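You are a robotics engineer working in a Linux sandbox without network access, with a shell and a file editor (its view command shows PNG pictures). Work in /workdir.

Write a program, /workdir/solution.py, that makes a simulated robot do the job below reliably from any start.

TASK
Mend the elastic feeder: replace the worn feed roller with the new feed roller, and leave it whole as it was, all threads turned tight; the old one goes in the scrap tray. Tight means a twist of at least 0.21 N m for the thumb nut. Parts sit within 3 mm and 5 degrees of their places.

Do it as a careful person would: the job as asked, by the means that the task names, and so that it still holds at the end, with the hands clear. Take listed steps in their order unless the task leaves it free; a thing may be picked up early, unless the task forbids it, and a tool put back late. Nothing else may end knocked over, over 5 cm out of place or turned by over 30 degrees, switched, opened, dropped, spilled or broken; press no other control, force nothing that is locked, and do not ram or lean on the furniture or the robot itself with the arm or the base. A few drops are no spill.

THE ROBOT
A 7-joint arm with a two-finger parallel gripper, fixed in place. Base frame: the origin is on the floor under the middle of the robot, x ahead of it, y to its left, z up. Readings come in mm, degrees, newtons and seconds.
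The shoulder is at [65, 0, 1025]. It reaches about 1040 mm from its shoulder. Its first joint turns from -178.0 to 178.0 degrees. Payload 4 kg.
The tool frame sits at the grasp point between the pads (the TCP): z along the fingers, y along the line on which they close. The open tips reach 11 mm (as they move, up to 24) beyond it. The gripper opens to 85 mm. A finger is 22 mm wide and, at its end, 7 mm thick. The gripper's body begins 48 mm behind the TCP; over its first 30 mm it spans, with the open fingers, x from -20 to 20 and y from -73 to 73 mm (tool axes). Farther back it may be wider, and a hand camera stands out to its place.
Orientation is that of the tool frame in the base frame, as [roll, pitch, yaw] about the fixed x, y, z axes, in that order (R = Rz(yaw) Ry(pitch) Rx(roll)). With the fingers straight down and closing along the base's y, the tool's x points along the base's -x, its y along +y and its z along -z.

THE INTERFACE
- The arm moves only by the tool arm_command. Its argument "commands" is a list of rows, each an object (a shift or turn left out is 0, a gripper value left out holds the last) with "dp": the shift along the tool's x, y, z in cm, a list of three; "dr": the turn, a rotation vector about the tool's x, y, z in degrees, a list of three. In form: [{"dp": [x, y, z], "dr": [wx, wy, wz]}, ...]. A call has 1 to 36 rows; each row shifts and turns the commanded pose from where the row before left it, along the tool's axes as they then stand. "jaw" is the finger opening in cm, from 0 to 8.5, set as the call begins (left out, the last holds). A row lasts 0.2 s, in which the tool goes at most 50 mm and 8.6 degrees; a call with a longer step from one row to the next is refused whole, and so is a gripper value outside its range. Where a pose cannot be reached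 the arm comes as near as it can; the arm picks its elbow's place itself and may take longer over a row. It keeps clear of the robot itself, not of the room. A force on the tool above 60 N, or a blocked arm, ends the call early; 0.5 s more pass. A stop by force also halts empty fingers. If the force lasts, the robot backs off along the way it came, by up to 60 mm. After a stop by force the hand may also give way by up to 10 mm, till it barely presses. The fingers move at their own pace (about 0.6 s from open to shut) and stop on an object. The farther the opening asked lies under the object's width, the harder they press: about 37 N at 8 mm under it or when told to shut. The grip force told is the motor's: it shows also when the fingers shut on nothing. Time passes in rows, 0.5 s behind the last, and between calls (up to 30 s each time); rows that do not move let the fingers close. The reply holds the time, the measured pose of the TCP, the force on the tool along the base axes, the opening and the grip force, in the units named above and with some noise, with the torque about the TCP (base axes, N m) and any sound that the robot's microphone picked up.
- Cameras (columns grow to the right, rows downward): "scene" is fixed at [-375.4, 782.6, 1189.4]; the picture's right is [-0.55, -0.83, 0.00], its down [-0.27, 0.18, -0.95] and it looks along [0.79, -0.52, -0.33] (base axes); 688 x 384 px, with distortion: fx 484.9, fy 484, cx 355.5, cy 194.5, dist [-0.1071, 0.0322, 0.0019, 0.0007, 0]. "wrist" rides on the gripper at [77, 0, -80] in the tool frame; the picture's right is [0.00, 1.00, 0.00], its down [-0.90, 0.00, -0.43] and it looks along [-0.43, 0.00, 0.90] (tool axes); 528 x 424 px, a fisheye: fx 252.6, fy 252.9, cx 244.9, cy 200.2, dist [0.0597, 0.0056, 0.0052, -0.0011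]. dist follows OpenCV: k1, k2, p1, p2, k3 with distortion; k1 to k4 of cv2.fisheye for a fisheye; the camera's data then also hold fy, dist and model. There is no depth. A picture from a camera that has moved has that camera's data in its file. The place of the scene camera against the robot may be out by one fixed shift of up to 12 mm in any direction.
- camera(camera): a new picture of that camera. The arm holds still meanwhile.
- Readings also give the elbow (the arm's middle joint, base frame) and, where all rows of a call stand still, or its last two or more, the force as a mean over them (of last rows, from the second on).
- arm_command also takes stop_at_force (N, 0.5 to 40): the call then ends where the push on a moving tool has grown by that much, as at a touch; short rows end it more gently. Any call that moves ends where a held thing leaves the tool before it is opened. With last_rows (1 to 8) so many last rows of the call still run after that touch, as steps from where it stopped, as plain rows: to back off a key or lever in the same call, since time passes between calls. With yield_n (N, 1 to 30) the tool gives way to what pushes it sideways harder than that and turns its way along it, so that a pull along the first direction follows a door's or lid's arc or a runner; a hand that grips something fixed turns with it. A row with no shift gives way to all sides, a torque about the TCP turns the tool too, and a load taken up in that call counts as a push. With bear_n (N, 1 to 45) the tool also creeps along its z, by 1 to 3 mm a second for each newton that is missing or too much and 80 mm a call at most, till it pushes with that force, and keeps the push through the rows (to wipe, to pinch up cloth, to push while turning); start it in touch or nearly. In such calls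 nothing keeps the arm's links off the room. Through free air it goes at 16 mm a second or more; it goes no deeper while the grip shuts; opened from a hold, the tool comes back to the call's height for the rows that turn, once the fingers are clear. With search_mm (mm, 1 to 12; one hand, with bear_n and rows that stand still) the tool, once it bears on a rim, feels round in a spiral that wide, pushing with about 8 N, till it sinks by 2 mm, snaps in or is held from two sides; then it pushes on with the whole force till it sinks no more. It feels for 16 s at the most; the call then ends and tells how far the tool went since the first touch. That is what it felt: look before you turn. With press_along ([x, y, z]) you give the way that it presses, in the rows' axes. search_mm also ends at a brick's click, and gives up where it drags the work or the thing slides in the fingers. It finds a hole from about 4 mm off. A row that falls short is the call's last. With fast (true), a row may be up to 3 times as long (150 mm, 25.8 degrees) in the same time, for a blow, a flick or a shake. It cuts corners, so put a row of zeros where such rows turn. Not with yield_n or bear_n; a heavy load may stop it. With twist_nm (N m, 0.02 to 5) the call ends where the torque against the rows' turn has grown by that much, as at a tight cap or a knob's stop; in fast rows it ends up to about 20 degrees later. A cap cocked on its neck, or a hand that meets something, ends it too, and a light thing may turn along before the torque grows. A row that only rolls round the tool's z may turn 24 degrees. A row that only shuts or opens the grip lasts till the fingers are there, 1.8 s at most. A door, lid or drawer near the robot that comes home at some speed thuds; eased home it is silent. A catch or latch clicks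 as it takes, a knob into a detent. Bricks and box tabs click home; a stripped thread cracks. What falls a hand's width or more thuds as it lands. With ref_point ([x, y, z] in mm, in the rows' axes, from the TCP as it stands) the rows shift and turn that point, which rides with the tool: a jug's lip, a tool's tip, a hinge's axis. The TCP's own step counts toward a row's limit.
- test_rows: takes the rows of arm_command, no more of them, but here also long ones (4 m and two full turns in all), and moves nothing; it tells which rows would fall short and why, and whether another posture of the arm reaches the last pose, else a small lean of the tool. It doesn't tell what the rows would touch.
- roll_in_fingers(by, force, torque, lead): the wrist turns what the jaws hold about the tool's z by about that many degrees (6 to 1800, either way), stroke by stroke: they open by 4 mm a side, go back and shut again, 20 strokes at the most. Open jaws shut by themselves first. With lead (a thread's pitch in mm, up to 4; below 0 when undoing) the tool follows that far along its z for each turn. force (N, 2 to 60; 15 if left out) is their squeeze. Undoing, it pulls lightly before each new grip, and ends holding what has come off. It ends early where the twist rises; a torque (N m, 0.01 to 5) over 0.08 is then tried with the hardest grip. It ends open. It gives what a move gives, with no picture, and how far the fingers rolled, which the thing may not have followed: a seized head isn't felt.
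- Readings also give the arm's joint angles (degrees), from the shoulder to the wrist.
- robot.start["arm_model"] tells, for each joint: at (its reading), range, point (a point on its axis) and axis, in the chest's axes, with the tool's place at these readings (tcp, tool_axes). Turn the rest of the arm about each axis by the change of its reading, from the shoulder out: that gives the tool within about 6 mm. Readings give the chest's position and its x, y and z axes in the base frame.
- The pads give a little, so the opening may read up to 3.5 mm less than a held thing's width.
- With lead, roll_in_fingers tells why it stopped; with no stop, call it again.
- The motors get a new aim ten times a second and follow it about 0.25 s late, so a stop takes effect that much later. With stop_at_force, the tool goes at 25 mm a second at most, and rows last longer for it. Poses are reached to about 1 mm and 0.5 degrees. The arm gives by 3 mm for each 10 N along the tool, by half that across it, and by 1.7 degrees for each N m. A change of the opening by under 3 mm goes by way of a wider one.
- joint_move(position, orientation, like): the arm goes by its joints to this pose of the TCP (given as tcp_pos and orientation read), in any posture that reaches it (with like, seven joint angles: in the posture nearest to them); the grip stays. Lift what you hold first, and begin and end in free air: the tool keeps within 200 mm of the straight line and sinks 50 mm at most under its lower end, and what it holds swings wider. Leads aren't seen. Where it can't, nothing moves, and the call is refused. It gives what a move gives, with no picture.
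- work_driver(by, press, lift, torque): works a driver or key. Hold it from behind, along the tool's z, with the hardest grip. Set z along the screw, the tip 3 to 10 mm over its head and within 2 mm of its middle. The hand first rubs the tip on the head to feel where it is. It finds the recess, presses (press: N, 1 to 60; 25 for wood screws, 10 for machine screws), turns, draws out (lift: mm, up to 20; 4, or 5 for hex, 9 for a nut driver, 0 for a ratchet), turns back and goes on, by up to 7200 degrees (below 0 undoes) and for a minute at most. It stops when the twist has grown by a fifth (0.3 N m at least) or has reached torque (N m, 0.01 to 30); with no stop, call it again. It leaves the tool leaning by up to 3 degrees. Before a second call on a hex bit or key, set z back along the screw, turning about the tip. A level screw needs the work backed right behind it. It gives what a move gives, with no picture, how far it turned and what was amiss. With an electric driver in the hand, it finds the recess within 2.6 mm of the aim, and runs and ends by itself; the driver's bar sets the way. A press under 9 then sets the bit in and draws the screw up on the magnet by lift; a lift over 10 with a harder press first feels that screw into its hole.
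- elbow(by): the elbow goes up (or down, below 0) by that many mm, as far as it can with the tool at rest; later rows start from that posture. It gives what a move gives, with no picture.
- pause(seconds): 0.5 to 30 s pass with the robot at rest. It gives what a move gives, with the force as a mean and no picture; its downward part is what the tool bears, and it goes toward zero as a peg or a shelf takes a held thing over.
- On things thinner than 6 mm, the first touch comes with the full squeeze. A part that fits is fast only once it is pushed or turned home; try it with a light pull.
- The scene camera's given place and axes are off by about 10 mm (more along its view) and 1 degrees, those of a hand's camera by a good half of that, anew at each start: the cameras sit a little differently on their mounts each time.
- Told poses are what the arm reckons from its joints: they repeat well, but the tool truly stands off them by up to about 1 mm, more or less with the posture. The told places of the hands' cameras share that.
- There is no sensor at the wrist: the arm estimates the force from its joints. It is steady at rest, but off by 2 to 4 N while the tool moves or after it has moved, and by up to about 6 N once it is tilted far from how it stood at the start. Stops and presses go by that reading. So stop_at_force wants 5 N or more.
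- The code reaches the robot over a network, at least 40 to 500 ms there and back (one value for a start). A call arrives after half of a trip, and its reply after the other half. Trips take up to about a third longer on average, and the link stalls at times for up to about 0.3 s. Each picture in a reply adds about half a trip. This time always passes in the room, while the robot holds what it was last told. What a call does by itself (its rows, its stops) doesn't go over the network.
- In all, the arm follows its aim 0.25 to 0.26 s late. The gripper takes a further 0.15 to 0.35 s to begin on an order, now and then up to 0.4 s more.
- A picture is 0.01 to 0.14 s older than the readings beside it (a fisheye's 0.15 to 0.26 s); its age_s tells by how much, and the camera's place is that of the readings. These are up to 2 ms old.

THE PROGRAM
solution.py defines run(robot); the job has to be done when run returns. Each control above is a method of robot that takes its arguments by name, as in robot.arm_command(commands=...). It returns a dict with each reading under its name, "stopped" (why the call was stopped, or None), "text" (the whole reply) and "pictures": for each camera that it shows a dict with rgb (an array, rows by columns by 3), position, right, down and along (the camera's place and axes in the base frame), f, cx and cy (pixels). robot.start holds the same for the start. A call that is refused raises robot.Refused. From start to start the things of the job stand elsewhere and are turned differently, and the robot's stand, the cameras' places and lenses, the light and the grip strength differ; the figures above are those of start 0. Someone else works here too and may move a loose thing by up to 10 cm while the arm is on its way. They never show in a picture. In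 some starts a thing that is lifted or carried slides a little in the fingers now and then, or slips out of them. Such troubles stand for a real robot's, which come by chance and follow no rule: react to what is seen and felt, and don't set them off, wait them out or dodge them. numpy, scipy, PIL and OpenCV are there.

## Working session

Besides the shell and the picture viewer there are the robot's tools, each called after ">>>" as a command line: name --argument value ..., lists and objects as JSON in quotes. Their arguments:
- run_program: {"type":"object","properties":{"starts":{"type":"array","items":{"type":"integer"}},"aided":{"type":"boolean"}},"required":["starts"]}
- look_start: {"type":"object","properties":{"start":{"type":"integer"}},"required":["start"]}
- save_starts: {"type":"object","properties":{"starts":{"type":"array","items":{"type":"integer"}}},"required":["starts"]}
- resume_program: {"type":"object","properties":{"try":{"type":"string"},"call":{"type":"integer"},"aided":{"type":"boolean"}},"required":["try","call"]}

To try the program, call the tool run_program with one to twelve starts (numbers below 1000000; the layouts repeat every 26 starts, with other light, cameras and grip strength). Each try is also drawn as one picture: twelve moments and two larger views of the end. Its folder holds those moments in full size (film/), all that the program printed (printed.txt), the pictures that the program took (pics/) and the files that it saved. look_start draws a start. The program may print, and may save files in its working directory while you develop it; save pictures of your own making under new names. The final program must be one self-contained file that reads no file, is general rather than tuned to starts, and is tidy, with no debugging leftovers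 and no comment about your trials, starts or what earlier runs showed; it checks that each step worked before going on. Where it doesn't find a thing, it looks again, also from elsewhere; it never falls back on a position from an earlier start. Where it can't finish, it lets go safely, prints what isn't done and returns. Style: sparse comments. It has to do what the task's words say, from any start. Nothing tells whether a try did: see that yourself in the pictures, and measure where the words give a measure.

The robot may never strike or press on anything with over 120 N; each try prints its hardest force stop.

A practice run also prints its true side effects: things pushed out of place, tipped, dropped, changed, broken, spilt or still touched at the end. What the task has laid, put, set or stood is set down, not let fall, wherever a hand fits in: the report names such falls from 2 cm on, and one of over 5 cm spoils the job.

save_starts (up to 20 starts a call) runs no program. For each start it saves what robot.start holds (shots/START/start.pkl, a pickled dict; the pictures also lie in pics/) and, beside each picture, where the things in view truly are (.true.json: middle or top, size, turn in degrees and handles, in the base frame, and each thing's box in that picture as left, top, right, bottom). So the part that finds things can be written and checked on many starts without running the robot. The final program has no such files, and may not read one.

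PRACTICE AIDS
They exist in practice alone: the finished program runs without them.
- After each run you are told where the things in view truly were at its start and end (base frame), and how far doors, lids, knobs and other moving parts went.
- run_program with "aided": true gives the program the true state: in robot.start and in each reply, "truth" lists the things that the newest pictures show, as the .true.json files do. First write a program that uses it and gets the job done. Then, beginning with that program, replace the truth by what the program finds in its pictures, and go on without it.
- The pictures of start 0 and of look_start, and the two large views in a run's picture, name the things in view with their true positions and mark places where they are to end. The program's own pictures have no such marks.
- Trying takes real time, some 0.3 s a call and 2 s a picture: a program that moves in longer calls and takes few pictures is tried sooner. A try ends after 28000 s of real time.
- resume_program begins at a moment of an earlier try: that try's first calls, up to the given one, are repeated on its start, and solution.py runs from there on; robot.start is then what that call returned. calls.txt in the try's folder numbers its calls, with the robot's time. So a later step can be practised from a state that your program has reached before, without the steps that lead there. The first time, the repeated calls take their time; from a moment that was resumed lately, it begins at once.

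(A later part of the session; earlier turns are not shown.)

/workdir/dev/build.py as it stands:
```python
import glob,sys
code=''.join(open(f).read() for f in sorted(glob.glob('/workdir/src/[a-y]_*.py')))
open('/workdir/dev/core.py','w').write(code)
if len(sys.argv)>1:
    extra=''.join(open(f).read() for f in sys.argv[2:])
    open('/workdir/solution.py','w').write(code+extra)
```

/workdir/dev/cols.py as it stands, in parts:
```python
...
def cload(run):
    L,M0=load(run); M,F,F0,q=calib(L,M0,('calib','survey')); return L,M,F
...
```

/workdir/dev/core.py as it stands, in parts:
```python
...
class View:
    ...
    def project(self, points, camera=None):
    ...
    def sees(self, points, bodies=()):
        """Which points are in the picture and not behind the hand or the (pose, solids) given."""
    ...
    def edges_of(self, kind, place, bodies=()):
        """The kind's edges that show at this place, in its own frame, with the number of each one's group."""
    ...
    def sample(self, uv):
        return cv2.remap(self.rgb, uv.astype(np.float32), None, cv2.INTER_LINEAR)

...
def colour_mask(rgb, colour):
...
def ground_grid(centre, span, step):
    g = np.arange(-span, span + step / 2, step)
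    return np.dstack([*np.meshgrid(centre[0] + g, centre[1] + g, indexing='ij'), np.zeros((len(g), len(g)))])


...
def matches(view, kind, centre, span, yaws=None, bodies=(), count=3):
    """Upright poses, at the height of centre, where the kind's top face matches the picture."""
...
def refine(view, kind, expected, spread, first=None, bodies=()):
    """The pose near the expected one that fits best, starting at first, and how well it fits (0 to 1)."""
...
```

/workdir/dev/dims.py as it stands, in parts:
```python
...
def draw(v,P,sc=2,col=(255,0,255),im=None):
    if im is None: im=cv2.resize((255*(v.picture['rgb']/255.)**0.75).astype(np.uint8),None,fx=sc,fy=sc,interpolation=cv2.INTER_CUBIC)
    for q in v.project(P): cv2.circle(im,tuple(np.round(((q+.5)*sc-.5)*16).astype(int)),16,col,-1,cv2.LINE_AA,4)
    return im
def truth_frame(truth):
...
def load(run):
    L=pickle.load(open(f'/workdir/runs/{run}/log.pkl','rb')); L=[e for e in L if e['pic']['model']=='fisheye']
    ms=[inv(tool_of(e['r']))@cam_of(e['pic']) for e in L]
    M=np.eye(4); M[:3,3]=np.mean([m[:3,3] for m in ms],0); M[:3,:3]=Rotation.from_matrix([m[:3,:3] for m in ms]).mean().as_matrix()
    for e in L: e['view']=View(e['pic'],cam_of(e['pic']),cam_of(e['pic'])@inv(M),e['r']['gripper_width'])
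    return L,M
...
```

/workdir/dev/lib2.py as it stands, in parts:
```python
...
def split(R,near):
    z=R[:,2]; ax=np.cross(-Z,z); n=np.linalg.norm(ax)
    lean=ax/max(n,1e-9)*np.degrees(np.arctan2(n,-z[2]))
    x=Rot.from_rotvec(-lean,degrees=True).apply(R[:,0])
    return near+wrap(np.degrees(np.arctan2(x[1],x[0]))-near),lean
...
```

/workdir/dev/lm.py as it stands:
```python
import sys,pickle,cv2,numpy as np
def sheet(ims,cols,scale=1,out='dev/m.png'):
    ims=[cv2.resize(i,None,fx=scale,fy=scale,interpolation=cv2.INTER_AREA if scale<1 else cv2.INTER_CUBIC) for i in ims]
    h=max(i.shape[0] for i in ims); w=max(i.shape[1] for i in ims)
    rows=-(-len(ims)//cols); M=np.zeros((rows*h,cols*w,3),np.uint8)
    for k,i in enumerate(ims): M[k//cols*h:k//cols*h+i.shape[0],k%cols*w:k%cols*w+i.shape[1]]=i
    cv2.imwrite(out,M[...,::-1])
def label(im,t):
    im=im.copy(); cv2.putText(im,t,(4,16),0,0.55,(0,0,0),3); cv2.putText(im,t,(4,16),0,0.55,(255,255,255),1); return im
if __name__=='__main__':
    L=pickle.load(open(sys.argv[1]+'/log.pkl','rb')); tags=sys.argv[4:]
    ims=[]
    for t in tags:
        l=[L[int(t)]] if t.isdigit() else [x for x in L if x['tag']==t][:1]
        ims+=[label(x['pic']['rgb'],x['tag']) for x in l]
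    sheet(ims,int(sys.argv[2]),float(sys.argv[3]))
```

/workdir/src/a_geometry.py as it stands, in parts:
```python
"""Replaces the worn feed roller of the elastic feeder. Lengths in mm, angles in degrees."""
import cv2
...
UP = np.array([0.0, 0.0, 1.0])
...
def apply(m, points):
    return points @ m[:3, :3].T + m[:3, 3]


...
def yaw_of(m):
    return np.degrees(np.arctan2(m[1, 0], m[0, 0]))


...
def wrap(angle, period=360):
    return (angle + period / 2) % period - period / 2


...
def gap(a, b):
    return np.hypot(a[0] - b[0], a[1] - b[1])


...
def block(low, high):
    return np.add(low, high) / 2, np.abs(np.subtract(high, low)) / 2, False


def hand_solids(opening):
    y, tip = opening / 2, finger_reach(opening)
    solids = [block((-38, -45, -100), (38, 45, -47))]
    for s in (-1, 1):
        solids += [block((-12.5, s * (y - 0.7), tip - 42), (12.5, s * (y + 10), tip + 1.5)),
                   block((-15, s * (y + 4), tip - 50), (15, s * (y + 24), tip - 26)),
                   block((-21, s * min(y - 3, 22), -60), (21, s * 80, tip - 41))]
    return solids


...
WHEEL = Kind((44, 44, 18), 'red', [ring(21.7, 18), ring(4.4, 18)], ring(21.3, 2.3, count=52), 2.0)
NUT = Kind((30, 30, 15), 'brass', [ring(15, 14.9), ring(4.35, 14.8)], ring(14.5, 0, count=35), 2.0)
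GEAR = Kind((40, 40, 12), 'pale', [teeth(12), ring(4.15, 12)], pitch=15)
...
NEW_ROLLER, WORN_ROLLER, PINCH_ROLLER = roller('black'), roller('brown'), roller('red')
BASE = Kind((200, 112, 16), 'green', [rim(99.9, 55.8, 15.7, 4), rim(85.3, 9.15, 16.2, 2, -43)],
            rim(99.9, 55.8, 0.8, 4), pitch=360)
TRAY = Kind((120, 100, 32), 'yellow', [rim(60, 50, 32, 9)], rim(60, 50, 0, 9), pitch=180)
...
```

```bash
cd /workdir; sed -i "s/ring(14.5, 0, count=35)/ring(14.6, 0, count=36)/" src/a_geometry.py; sed -i "s#out='dev/m.png'#out='/workdir/dev/m.png'#" dev/lm.py; python3 dev/build.py; cd dev; python3 t_hold.py > /tmp/o.txt; head -66 /tmp/o.txt
```

```text
011_start7
  wheel:lifted      err  -0.6  -0.6   0.5 | slide  -0.9   0.1  -0.4 | rot   0.2   0.3 true tilt 0 q 0.41 
  wheel:lowered     err  -1.2  -0.1   0.5 | slide  -1.0   0.2  -0.5 | rot   0.3   0.4 true tilt 0 q 0.64 
  nutA:lifted       err  -0.6  -0.6  -0.1 | slide   0.3   0.0  -0.9 | rot   0.3  -0.6 true tilt 0 q 0.66 
  nutA:lowered      err   0.5  -0.2  -0.3 | slide   0.4   0.1  -0.5 | rot   0.2   0.4 true tilt 0 q 0.74 
  nutB:lifted       err  -0.3   0.3   0.0 | slide   0.6  -0.1  -1.4 | rot   0.1  -1.0 true tilt 0 q 0.70 
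  nutB:lowered      err  -0.3   0.1  -0.3 | slide   0.5   0.1  -1.2 | rot   0.1   0.1 true tilt 0 q 0.72 
  top:lifted        err  -0.9  -0.2  -1.0 | slide  -0.4   0.3   0.9 | rot   0.9  -0.7 true tilt 0 q 0.61 yaw -0.2
  top:lowered       err   0.2  -0.4  -0.3 | slide  -0.1   0.2   0.7 | rot   0.6   0.1 true tilt 0 q 0.53 yaw -0.5
  gearA:lifted      err  -0.4  -0.4   0.1 | slide  -0.4   0.1   0.2 | rot  -0.0  -0.6 true tilt 0 q 0.82 yaw -0.2
  gearA:lowered     err  -0.7  -0.4  -0.4 | slide  -0.5   0.2   0.4 | rot   0.5   0.0 true tilt 0 q 0.73 yaw -0.2
  gearB:lifted      err  -0.5  -0.5  -0.9 | slide  -0.2   0.1   0.7 | rot  -0.0   0.1 true tilt 0 q 0.45 yaw -7.4
  gearB:lowered     err  -0.7   0.1  -0.6 | slide  -0.3   0.2   0.6 | rot   0.1   0.2 true tilt 0 q 0.41 yaw -7.3
  bearing:lifted    err  -0.0  -0.0  -1.0 | slide  -0.2   0.2   0.7 | rot   0.5   0.2 true tilt 0 q 0.60 yaw -0.4
  bearing:lowered   err   0.1   0.1  -0.6 | slide  -0.6   0.3   0.8 | rot   0.2   5.7 true tilt 6 q 0.73 yaw -0.5
  worn:lifted       err  -0.5  -0.5   1.1 | slide   0.0   0.1  -1.2 | rot  -0.0  -0.7 true tilt 0 q 0.68 
  worn:lowered      err  -0.2   0.0   0.4 | slide   0.2   0.1  -1.0 | rot   0.2  -0.2 true tilt 0 q 0.74 
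  new:regripped     err  -0.3  -0.3   1.1 | slide   0.2   0.1  -1.0 | rot  -0.1   0.1 true tilt 0 q 0.74 
  new:hover         err  -0.7   0.2   1.3 | slide   0.2   0.1  -1.1 | rot  -0.1  -0.8 true tilt 0 q 0.68 
  bearing:regripped err  -0.5   0.2  -0.9 | slide  -0.3   0.2   0.9 | rot   0.3   0.2 true tilt 0 q 0.69 yaw -0.2
  bearing:hover     err   0.2  -0.0  -0.7 | slide  -0.2   0.1   1.0 | rot   0.2   0.5 true tilt 0 q 0.54 yaw -0.0
  gearB:regripped   err  -1.0   0.2  -0.4 | slide  -0.4   0.2   0.5 | rot  -0.0  -0.1 true tilt 0 q 0.34 yaw -7.3
  gearB:hover       err  -0.2  -0.6  -0.9 | slide  -0.2   0.2   0.8 | rot  -0.1   0.2 true tilt 0 q 0.44 yaw -6.6
  gearA:regripped   err  -1.2   0.3   0.4 | slide  -0.7   0.2   0.9 | rot   0.2   0.0 true tilt 0 q 0.73 yaw -0.2
  gearA:hover       err  -1.2  -0.2  -0.2 | slide  -0.5   0.2   1.0 | rot   0.2  -0.6 true tilt 0 q 0.82 yaw 0.5
  top:regripped     err  -0.1   0.2  -0.7 | slide   0.1   0.2   1.1 | rot   0.5  -0.0 true tilt 0 q 0.54 yaw -0.5
  top:hover         err  -0.4  -0.0  -0.6 | slide  -0.1   0.3   1.3 | rot   0.9  -0.5 true tilt 0 q 0.59 yaw -0.2
  nutB:regripped    err  -0.3   0.3   0.3 | slide   0.4   0.1   0.3 | rot   0.3   0.5 true tilt 1 q 0.74 
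  nutB:hover        err  -0.6  -0.1   0.4 | slide   0.3   0.0  -0.1 | rot   0.3  -0.2 true tilt 1 q 0.70 
  nutA:regripped    err   0.3   0.2   0.3 | slide   0.3   0.3  -0.4 | rot   0.4   0.7 true tilt 0 q 0.73 
  nutA:hover        err  -1.0   0.2   0.3 | slide   0.1  -0.0  -0.9 | rot   0.4  -0.9 true tilt 0 q 0.64 
  wheel:regripped   err  -1.1   0.1  -0.2 | slide  -1.2  -0.1   0.6 | rot  -0.8   0.2 true tilt 1 q 0.66 
  wheel:hover       err  -1.1  -0.1   0.5 | slide  -1.5  -0.1   0.4 | rot  -0.5   0.2 true tilt 1 q 0.46 
011_start8
  wheel:lifted      err  -0.5   0.5   1.3 | slide  -0.2  -0.3  -1.2 | rot   0.2   0.0 true tilt 1 q 0.63 
  wheel:lowered     err  -0.7  -1.2   1.0 | slide  -0.1  -0.2  -0.8 | rot  -0.3  -0.3 true tilt 1 q 0.54 
  nutA:lifted       err   0.9   0.1  -1.5 | slide   0.1  -0.1  -0.6 | rot  -0.1  -0.6 true tilt 0 q 0.63 
  nutA:lowered      err   1.5   0.2  -1.9 | slide   0.4  -0.1  -0.1 | rot   0.1   0.1 true tilt 0 q 0.72 
  nutB:lifted       err   1.2   0.7  -0.8 | slide   0.4  -0.3  -0.3 | rot  -0.1  -0.4 true tilt 0 q 0.74 
  nutB:lowered      err   2.3  -0.5  -2.0 | slide   1.6   0.0  -1.9 | rot   0.5   0.2 true tilt 2 q 0.74 
  top:lifted        err   0.4   0.5   0.2 | slide   0.3  -0.4  -0.6 | rot  -1.0  -0.2 true tilt 0 q 0.65 yaw 0.3
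  top:lowered       err   0.3   0.6   0.3 | slide   0.5  -0.4  -0.5 | rot  -0.4  -0.1 true tilt 0 q 0.71 yaw 0.3
  gearA:lifted      err  -0.7   0.5   0.3 | slide  -0.1  -0.4  -0.1 | rot  -0.2  -0.5 true tilt 0 q 0.71 yaw 0.3
  gearA:lowered     err  -0.4   0.9   0.1 | slide  -0.2  -0.4  -0.1 | rot  -0.1  -0.3 true tilt 0 q 0.76 yaw 0.4
  gearB:lifted      err   0.1   0.5  -0.7 | slide   0.7  -0.2   0.5 | rot   0.0   0.3 true tilt 0 q 0.42 yaw 7.4
  gearB:lowered     err  -0.6   0.2  -0.2 | slide   0.6  -0.3   0.2 | rot  -0.0  -0.3 true tilt 0 q 0.42 yaw 7.4
  bearing:lifted    err   0.6   0.6  -0.3 | slide   0.7  -0.4   0.1 | rot  -0.9   0.2 true tilt 1 q 0.60 yaw 0.2
  bearing:lowered   err   0.7   0.1   0.0 | slide   0.7  -0.5   0.4 | rot  -0.8   0.4 true tilt 1 q 0.77 yaw -0.3
  worn:lifted       err  -0.0   0.4   2.0 | slide   1.2  -0.5  -1.0 | rot  -0.5   0.6 true tilt 0 q 0.67 
  worn:lowered      err   0.7   0.3   1.5 | slide   1.4  -0.7  -0.7 | rot  -0.8   0.7 true tilt 0 q 0.76 
  new:regripped     err   0.3   0.8   1.1 | slide   0.8  -0.7  -1.4 | rot  -0.8   0.3 true tilt 0 q 0.74 
  new:hover         err  -0.4   0.9   1.5 | slide   0.8  -0.5  -1.7 | rot  -0.5  -0.6 true tilt 0 q 0.67 
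  bearing:regripped err   0.5  -0.5   0.1 | slide  -0.8  -0.4  -1.3 | rot  -1.2  -0.2 true tilt 0 q 0.77 yaw -0.2
  bearing:hover     err  -0.7  -0.1  -1.4 | slide  -1.3  -0.1   0.1 | rot  -0.0  -1.1 true tilt 0 q 0.60 yaw 0.5
  gearB:regripped   err  -0.2  -0.2  -0.6 | slide   0.1  -0.3   1.0 | rot   0.0   0.1 true tilt 0 q 0.39 yaw 7.5
  gearB:hover       err   0.4   0.4  -0.7 | slide   0.1  -0.3   1.1 | rot  -0.0   0.4 true tilt 1 q 0.39 yaw -7.3
  gearA:regripped   err   0.2   0.8  -0.2 | slide   0.5  -0.4  -0.5 | rot  -0.1  -0.3 true tilt 0 q 0.81 yaw -0.4
  gearA:hover       err   0.2   0.9   0.7 | slide   0.5  -0.4  -0.6 | rot  -0.3  -0.4 true tilt 0 q 0.69 yaw -0.4
  top:regripped     err   0.3  -0.2   0.2 | slide   1.0  -0.4   0.2 | rot  -0.4  -0.4 true tilt 0 q 0.70 yaw 0.4
  top:hover         err  -0.3   1.0   0.8 | slide   0.8  -0.5   0.1 | rot  -1.5  -0.4 true tilt 0 q 0.69 yaw 0.1
  nutB:regripped    err  -0.4   0.2   0.0 | slide   0.4  -0.2   0.1 | rot  -0.1   0.5 true tilt 0 q 0.71 
  nutB:hover        err  -0.3   0.5   1.1 | slide   0.3  -0.2  -0.2 | rot  -0.5   0.3 true tilt 0 q 0.68 
  nutA:regripped    err  -0.1   0.7   0.9 | slide   0.5  -0.3  -0.5 | rot  -0.4  -0.3 true tilt 1 q 0.73 
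  nutA:hover        err  -0.6  -0.0   1.1 | slide   0.5  -0.1  -0.6 | rot  -0.1   0.2 true tilt 1 q 0.58 
  wheel:regripped   err  -0.8  -0.0   0.5 | slide  -0.1  -0.2  -0.6 | rot  -0.0   0.5 true tilt 1 q 0.63 
  wheel:hover       err  -0.8   1.2   1.0 | slide  -0.1  -0.4  -0.9 | rot  -0.1   0.4 true tilt 1 q 0.63 
```

View /workdir/dev/m.png

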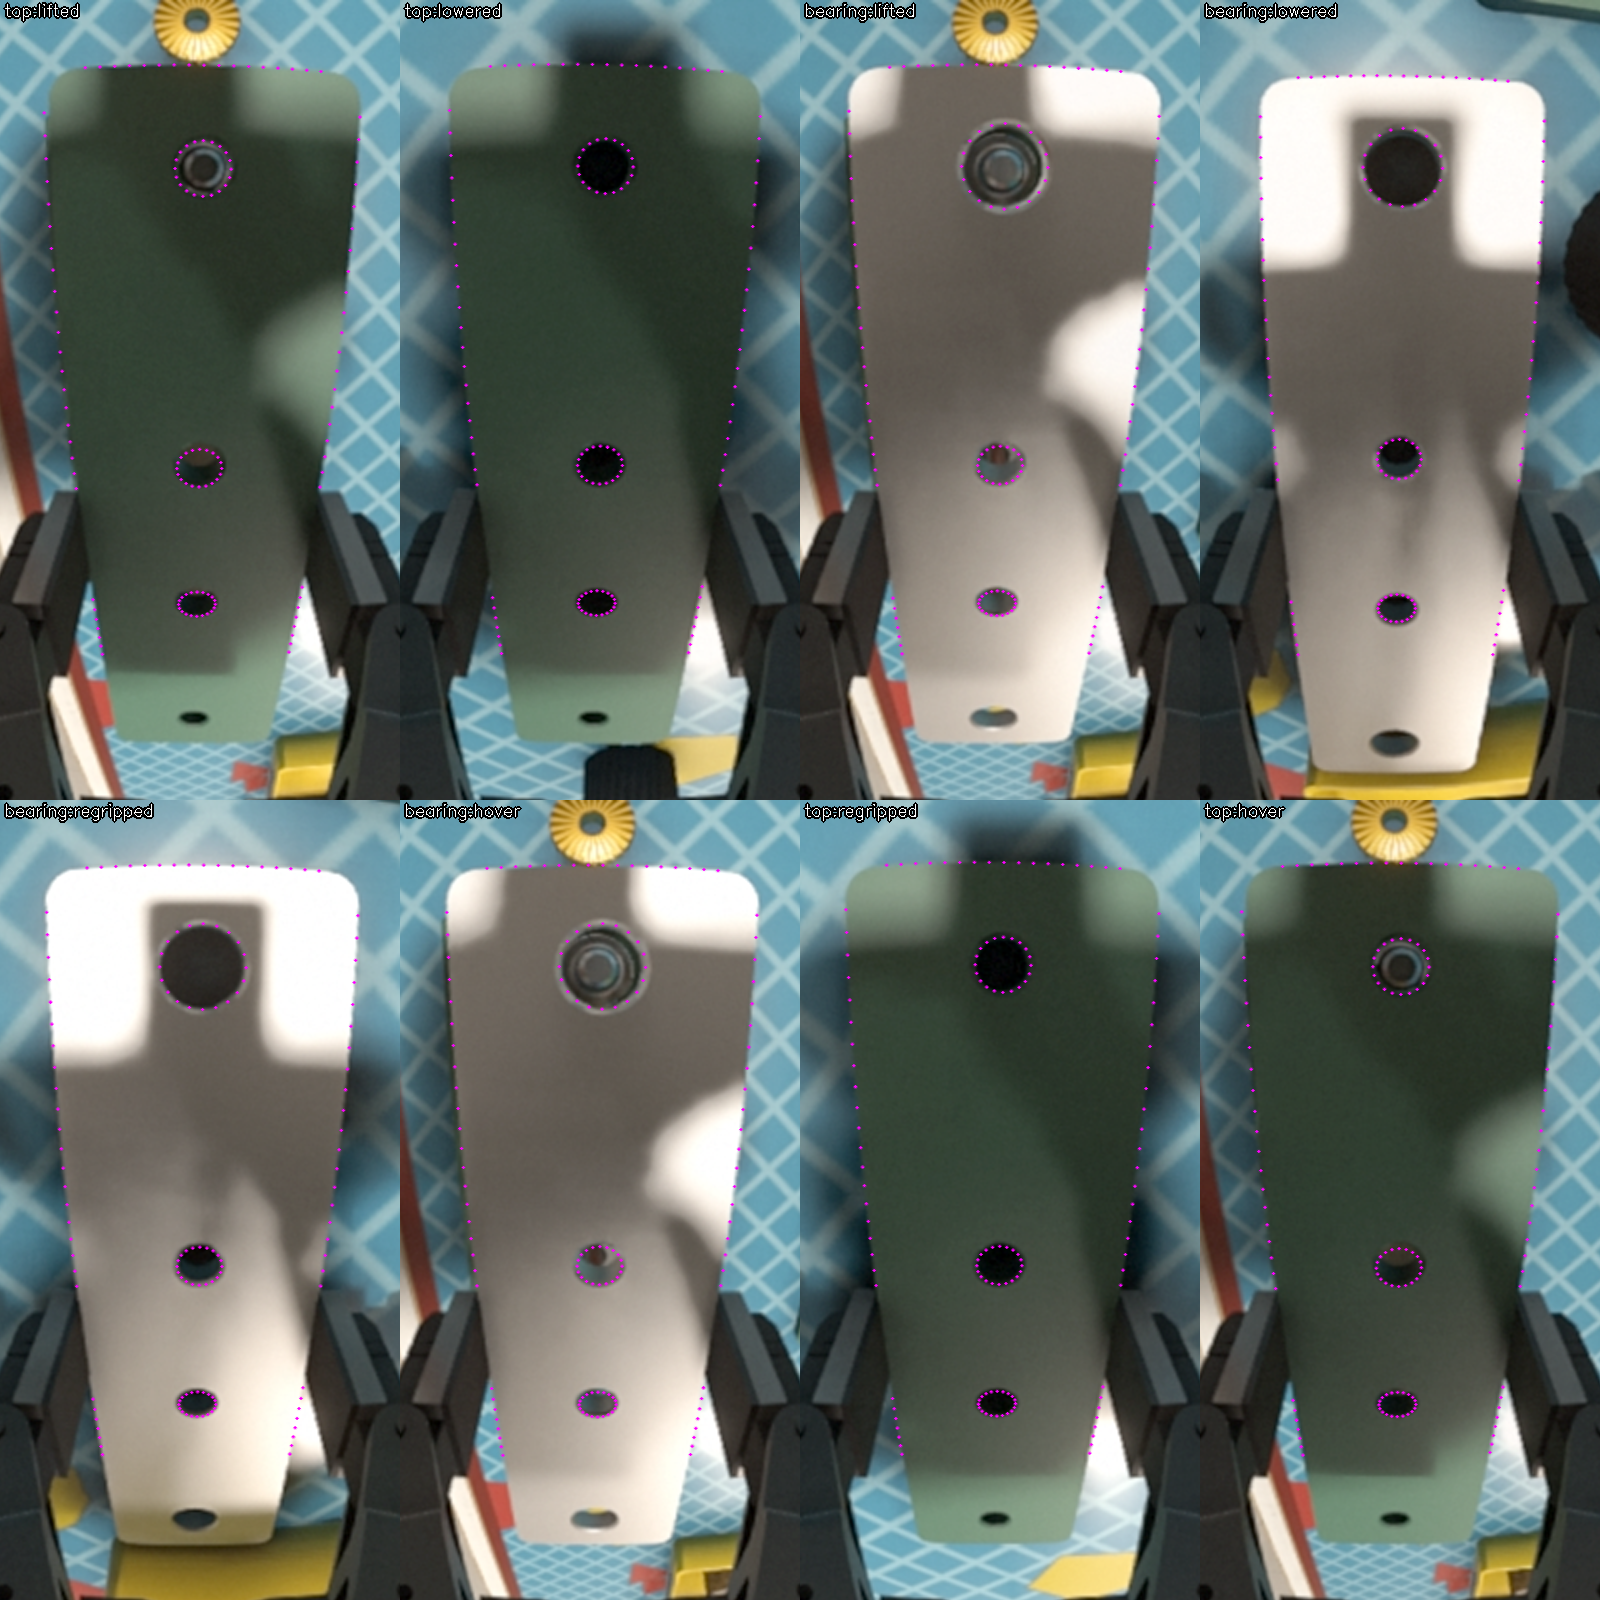

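```bash
cd /workdir; python3 - <<'E'
s=open('src/a_geometry.py').read()
s=s.replace("[block((-38, -45, -100), (38, 45, -47))]","[block((-22, -45, -100), (22, 45, -53))]")
s=s.replace("block((-21, s * min(y - 3, 22), -60), (21, s * 80, tip - 41))","block((-19, s * max(y - 8, 14), -60), (19, s * 80, tip - 43))")
open('src/a_geometry.py','w').write(s)
E
python3 dev/build.py
cat > dev/t_surv.py <<'E'
from cols import *
import glob,time
ims=[]
for run in sorted(glob.glob('/workdir/runs/010_*')):
    run=run.split('/')[-1]; L,M0=load(run); F0=truth_frame(L[6]['truth']); o=run[9:]+':'
    for e in L[:3]:
        v=e['view']; t0=time.time()
        g=ground_grid(v.camera[:3,3],500,8)+UP*745; m=colour_mask(v.sample(v.project(g)),'green')&v.sees(g)
        sc=ndimage.uniform_filter(m*1.,13); c=g[np.unravel_index(sc.argmax(),sc.shape)]; c[2]=704
        C=matches(v,BASE,c,50,yaws=np.arange(0,360,4),count=1)
        o+=' | g%.2f %3.0f'%(sc.max(),gap(c,F0[:3,3]))
        if C: o+=' m %3.0f %4.0f'%(gap(C[0][:3,3],F0[:3,3]),wrap(yaw_of(C[0])-yaw_of(F0)))
    print(o)
    L,M,F=cload(run)
    T={t['name']:t for e in L for t in e['truth']}
    for k,tp in((NEW_ROLLER,T['feed roller']['centre']),(TRAY,T['scrap']['top'])):
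        o='      '
        for e in L[:3]:
            v=e['view']; t0=time.time(); C=matches(v,k,F[:3,3],520,count=5,yaws=None if k.round else np.arange(0,180,5))
            R=sorted([refine(v,k,c,[5,5,.3,.3,.3,5 if k.pitch else .01]) for c in C],key=lambda a:-a[1])
            o+=' | '+' '.join('%.2f@%.0f'%(q,gap(p[:3,3],tp)) for p,q in R[:3])+' t%.1f'%(time.time()-t0)
        print(o)
        if k is TRAY:
            p=R[0][0]; u=v.project(p[:3,3][None])[0].astype(int)*4; im=draw(v,apply(p,v.edges_of(k,p)[0][:,0]),4); ims.append(im[max(0,u[1]-200):u[1]+200,max(0,u[0]-200):u[0]+200])
sheet(ims,4)
E
cd dev; time python3 t_surv.py
```

```text
0: | g0.73  49 m   3    1 | g0.86  35 m  10 -179 | g0.63  46 m   5    1
       | 0.54@0 0.40@8 0.23@178 t0.3 | 0.17@335 0.16@344 0.13@385 t0.3 | 0.49@398 0.47@413 0.45@1 t0.3
       | 0.00@224 0.00@233 0.00@212 t1.4 | 0.74@2 0.74@2 0.70@2 t1.4 | 0.85@11 0.84@11 0.83@4 t1.4
12: | g0.70  33 m   4   -0 | g0.64  63 m  14   -0 | g0.71  46 m   1   -0
       | 0.74@1 0.29@275 0.28@6 t0.3 | 0.60@1 0.38@9 0.30@519 t0.3 | 0.89@1 0.34@10 0.28@304 t0.3
       | 0.76@1 0.61@4 0.56@2 t1.5 | 0.78@4 0.77@4 0.77@3 t1.5 | 0.75@3 0.71@3 0.61@3 t1.4
16: | g0.78  57 m  13    1 | g0.85  16 m  10 -179 | g0.72  52 m   9    1
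       | 0.34@500 0.27@531 0.27@2 t0.3 | 0.44@2 0.28@294 0.24@321 t0.2 | 0.60@2 0.33@303 0.31@8 t0.2
       | 0.00@599 0.00@607 t1.3 | 0.75@3 0.69@2 0.68@2 t1.3 | 0.69@2 0.68@2 0.66@2 t1.4
17: | g0.79 381 m 386 -163 | g0.88  38 m   9 -179 | g0.68  48 m   3    1
       | 0.69@0 0.36@585 0.31@617 t0.3 | 0.19@362 0.18@360 0.17@432 t0.3 | 0.65@1 0.23@10 0.19@95 t0.3
       | 0.39@396 0.34@403 0.32@387 t1.5 | 0.81@4 0.81@4 0.67@14 t1.6 | 0.76@5 0.70@2 0.59@18 t1.6
19: | g0.79  55 m   8 -180 | g0.74  51 m  13    0 | g0.64  58 m  11    0
       | 0.41@625 0.27@9 0.26@646 t0.3 | 0.26@9 0.15@141 0.13@254 t0.3 | 0.46@597 0.42@1 0.40@611 t0.3
       | 0.72@5 0.72@5 0.72@5 t1.5 | 0.83@5 0.83@5 0.77@6 t1.4 | 0.73@4 0.73@4 0.72@4 t1.5
22: | g0.69  71 m  21    2 | g0.70  34 m  13   -2 | g0.70  47 m   7   -2
       | 0.26@354 0.22@345 0.22@346 t0.3 | 0.32@1 0.31@249 0.28@10 t0.3 | 0.31@159 0.28@95 0.27@164 t0.3
       | 0.76@2 0.71@1 0.54@14 t1.4 | 0.28@4 0.27@1 0.24@1 t1.4 | 0.82@0 0.81@1 0.79@1 t1.4
23: | g0.70  22 m   8   -2 | g0.61  63 m  15   -2 | g0.69  42 m   3   -2
       | 0.93@1 0.38@9 0.37@225 t0.3 | 0.40@428 0.27@420 0.26@330 t0.2 | 0.57@537 0.48@528 0.24@708 t0.2
       | 0.79@2 0.78@2 0.66@6 t1.4 | 0.00@308 0.00@300 0.00@321 t1.4 | 0.00@211 0.00@208 t1.4
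25: | g0.88  27 m  11  179 | g0.61  44 m  11   -1 | g0.66  54 m   9   -1
       | 0.64@1 0.40@8 0.37@9 t0.3 | 0.26@453 0.23@352 0.20@418 t0.3 | 0.32@294 0.30@217 0.26@249 t0.3
       | 0.42@1 0.42@1 0.38@2 t1.4 | 0.79@4 0.78@4 0.77@3 t1.4 | 0.83@2 0.81@2 0.64@3 t1.4
4: | g0.66  42 m   8   -2 | g0.75 297 m 260   -6 | g0.78  55 m  19   -2
       | 0.44@1 0.29@8 0.23@330 t0.3 | 0.32@1 0.31@519 0.27@291 t0.2 | 0.65@0 0.29@10 0.26@367 t0.2
       | 0.50@4 0.40@15 0.40@4 t1.3 | 0.79@4 0.79@4 0.78@4 t1.3 | 0.77@1 0.76@1 0.71@3 t1.4
5: | g0.73  25 m   4   -0 | g0.66  54 m   7   -0 | g0.80  45 m   1   -0
       | 0.61@1 0.32@9 0.22@103 t0.3 | 0.29@375 0.28@378 0.24@316 t0.3 | 0.27@235 0.26@409 0.22@242 t0.3
       | 0.70@6 0.66@1 0.66@1 t1.4 | 0.40@315 0.39@317 0.39@304 t1.4 | 0.73@3 0.72@1 0.62@3 t1.4
7: | g0.57  76 m  37   -2 | g0.87  29 m  33   -2 | g0.78  56 m  26   -2
       | 0.32@1 0.30@9 0.29@493 t0.3 | 0.38@492 0.33@488 0.15@292 t0.3 | 0.57@1 0.30@9 0.19@201 t0.3
       | 0.00@739 t1.3 | 0.84@0 0.81@4 0.72@16 t1.3 | 0.79@3 0.79@2 0.63@24 t1.3
8: | g0.76  32 m  11 -179 | g0.61  73 m  47    1 | g0.69  63 m  29    1
       | 0.59@1 0.32@10 0.32@336 t0.3 | 0.60@648 0.51@1 0.40@623 t0.2 | 0.69@1 0.39@10 0.34@114 t0.3
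       | 0.76@2 0.75@3 0.74@3 t1.4 | 0.71@16 0.69@26 0.68@29 t1.4 | 0.68@3 0.66@3 0.66@15 t1.3
real	1m25.476s
user	1m24.744s
sys	0m1.066s
```

View /workdir/dev/m.png

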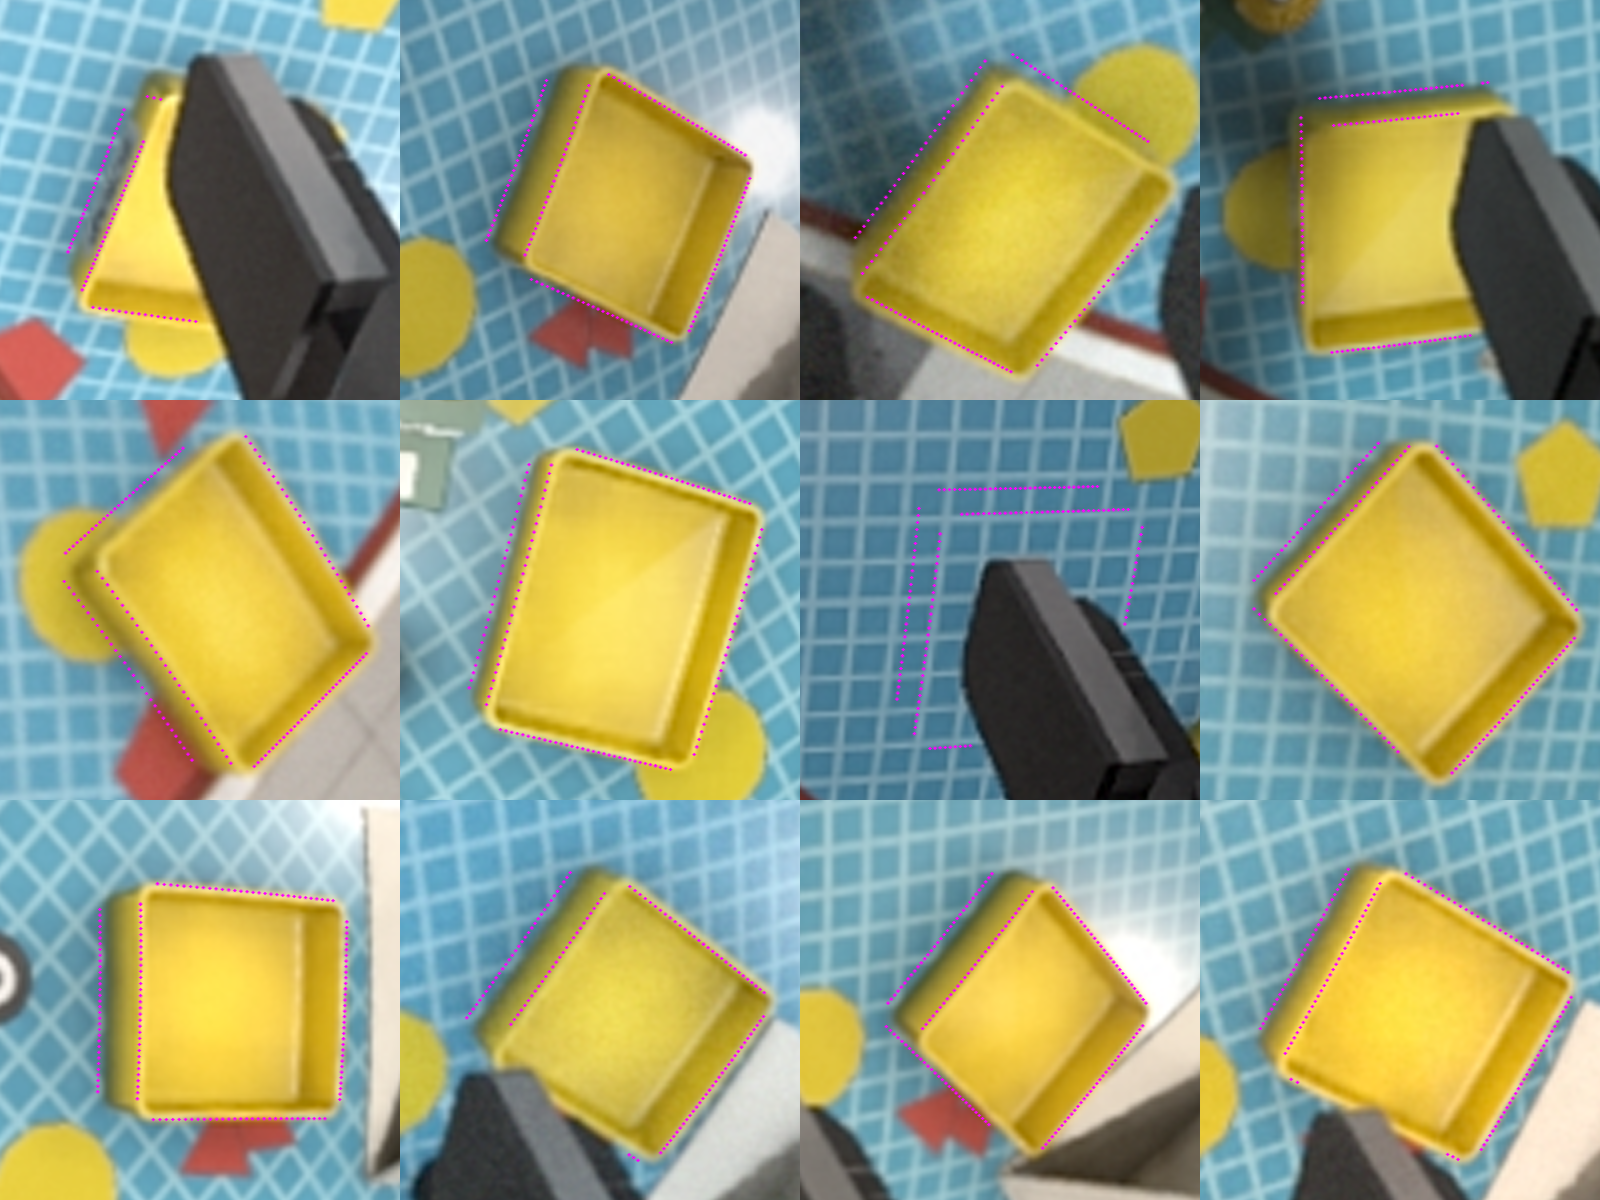

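```bash
cd /workdir; cat > /tmp/ob.py <<'E'
import json,glob,numpy as np
names={}
for s in range(26):
    T={}
    for f in glob.glob(f'shots/{s}/pics/*.true.json'):
        tr=json.load(open(f)); tr=tr if isinstance(tr,list) else tr[list(tr)[-1]]
        for t in tr: T[t['name']]=t
    if s==8:
        for t in T.values(): print({k:v for k,v in t.items() if k!='box'})
    def dist(p,o):
        y=np.radians(o['yaw']); d=np.array(p[:2])-o['centre'][:2]; l=np.abs([d@[np.cos(y),np.sin(y)],d@[-np.sin(y),np.cos(y)]])-np.array(o['size'][:2])/2
        return np.linalg.norm(np.maximum(l,0))
    o=''
    lf=[t for n,t in T.items() if 'leaflet' in n or 'instruction' in n or 'sheet' in n]
    for n,k in(('scrap','top'),('feed roller','centre'),('elastic feeder base','centre')):
        if n in T and lf: o+=' %s-leaflet %.0f'%(n[:5],dist(T[n][k],lf[0]))
    f=T['elastic feeder base']
    for n,k in(('scrap','top'),('feed roller','centre')):
        if n in T: o+=' %s-feeder %.0f'%(n[:5],dist(T[n][k],f))
    if 'scrap' in T and 'feed roller' in T: o+=' roller-tray %.0f'%dist(T['feed roller']['centre'],dict(T['scrap'],centre=T['scrap']['top']))
    print(s,o)
E
python3 /tmp/ob.py
```

```text
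0  feed -feeder 115
1  scrap-feeder 109 feed -feeder 298 roller-tray 143
2  scrap-feeder 112 feed -feeder 218 roller-tray 62
3  scrap-feeder 196 feed -feeder 106 roller-tray 106
4  scrap-feeder 221 feed -feeder 99 roller-tray 75
5  scrap-leaflet 96 feed -leaflet 115 elast-leaflet 399 scrap-feeder 188 feed -feeder 211 roller-tray 72
6  scrap-feeder 303 feed -feeder 94 roller-tray 189
7  feed -feeder 109
{'name': 'elastic feeder base', 'centre': [491.0, -149.0, 754.0], 'size': [200.0, 112.0, 101.0], 'yaw': -157.0, 'tilt': 0, 'foot_top_z': [704.0, 805.0]}
{'name': 'feed roller', 'centre': [313.0, -113.0, 719.0], 'size': [40.0, 39.0, 30.0], 'yaw': -152.0, 'tilt': 0, 'foot_top_z': [704.0, 734.0]}
{'name': 'pinch roller', 'centre': [473.0, -157.0, 735.0], 'size': [40.0, 39.0, 30.0], 'yaw': -157.0, 'tilt': 0, 'foot_top_z': [720.0, 750.0]}
{'name': 'bearing plate', 'centre': [491.0, -149.0, 758.0], 'size': [190.0, 52.0, 8.0], 'yaw': -157.0, 'tilt': 0, 'foot_top_z': [754.0, 762.0]}
{'name': 'top plate', 'centre': [491.0, -149.0, 781.0], 'size': [190.0, 52.0, 8.0], 'yaw': -157.0, 'tilt': 0, 'foot_top_z': [777.0, 785.0]}
{'name': 'hand wheel', 'centre': [510.0, -141.0, 794.0], 'size': [44.0, 44.0, 18.0], 'yaw': -157.0, 'tilt': 0, 'foot_top_z': [785.0, 803.0]}
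{'name': 'thumb nut', 'centre': [420.0, -180.0, 792.0], 'size': [30.0, 30.0, 15.0], 'yaw': -157.0, 'tilt': 0, 'foot_top_z': [785.0, 800.0]}
{'name': 'worn feed roller', 'centre': [510.0, -141.0, 735.0], 'size': [40.0, 39.0, 30.0], 'yaw': -157.0, 'tilt': 0, 'foot_top_z': [720.0, 750.0]}
{'name': 'scrap', 'top': [318.0, -332.0, 708.0], 'size': [114.0, 94.0], 'yaw': -135.0}
{'name': 'scrap tray', 'centre': [318.0, -332.0, 720.0], 'size': [120.0, 100.0, 32.0], 'yaw': -135.0, 'tilt': 0, 'foot_top_z': [704.0, 736.0]}
{'name': 'leaflet', 'centre': [76.0, -533.0, 837.0], 'size': [420.0, 193.0, 265.0], 'yaw': -129.0, 'tilt': 0, 'foot_top_z': [704.0, 969.0]}
8  scrap-leaflet 99 feed -leaflet 266 elast-leaflet 350 scrap-feeder 138 feed -feeder 68 roller-tray 146
9  scrap-feeder 214 feed -feeder 117 roller-tray 68
10  scrap-feeder 153 feed -feeder 91 roller-tray 168
11  scrap-feeder 127 feed -feeder 96 roller-tray 58
12  scrap-feeder 288 feed -feeder 107 roller-tray 126
13  scrap-feeder 293 feed -feeder 172 roller-tray 84
14  scrap-feeder 353 feed -feeder 227 roller-tray 58
15  scrap-feeder 189 feed -feeder 84 roller-tray 57
16  scrap-feeder 156 feed -feeder 86 roller-tray 152
17  scrap-feeder 128 feed -feeder 99 roller-tray 174
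18  scrap-feeder 155 feed -feeder 216 roller-tray 64
19  scrap-feeder 189 feed -feeder 79 roller-tray 155
20  scrap-feeder 210 feed -feeder 100 roller-tray 112
21  scrap-feeder 231 feed -feeder 90 roller-tray 109
22  feed -feeder 201
23  scrap-leaflet 107 feed -leaflet 299 elast-leaflet 583 scrap-feeder 363 feed -feeder 172 roller-tray 134
24  scrap-leaflet 103 feed -leaflet 240 elast-leaflet 397 scrap-feeder 183 feed -feeder 104 roller-tray 88
25  scrap-feeder 136 feed -feeder 298 roller-tray 115
```

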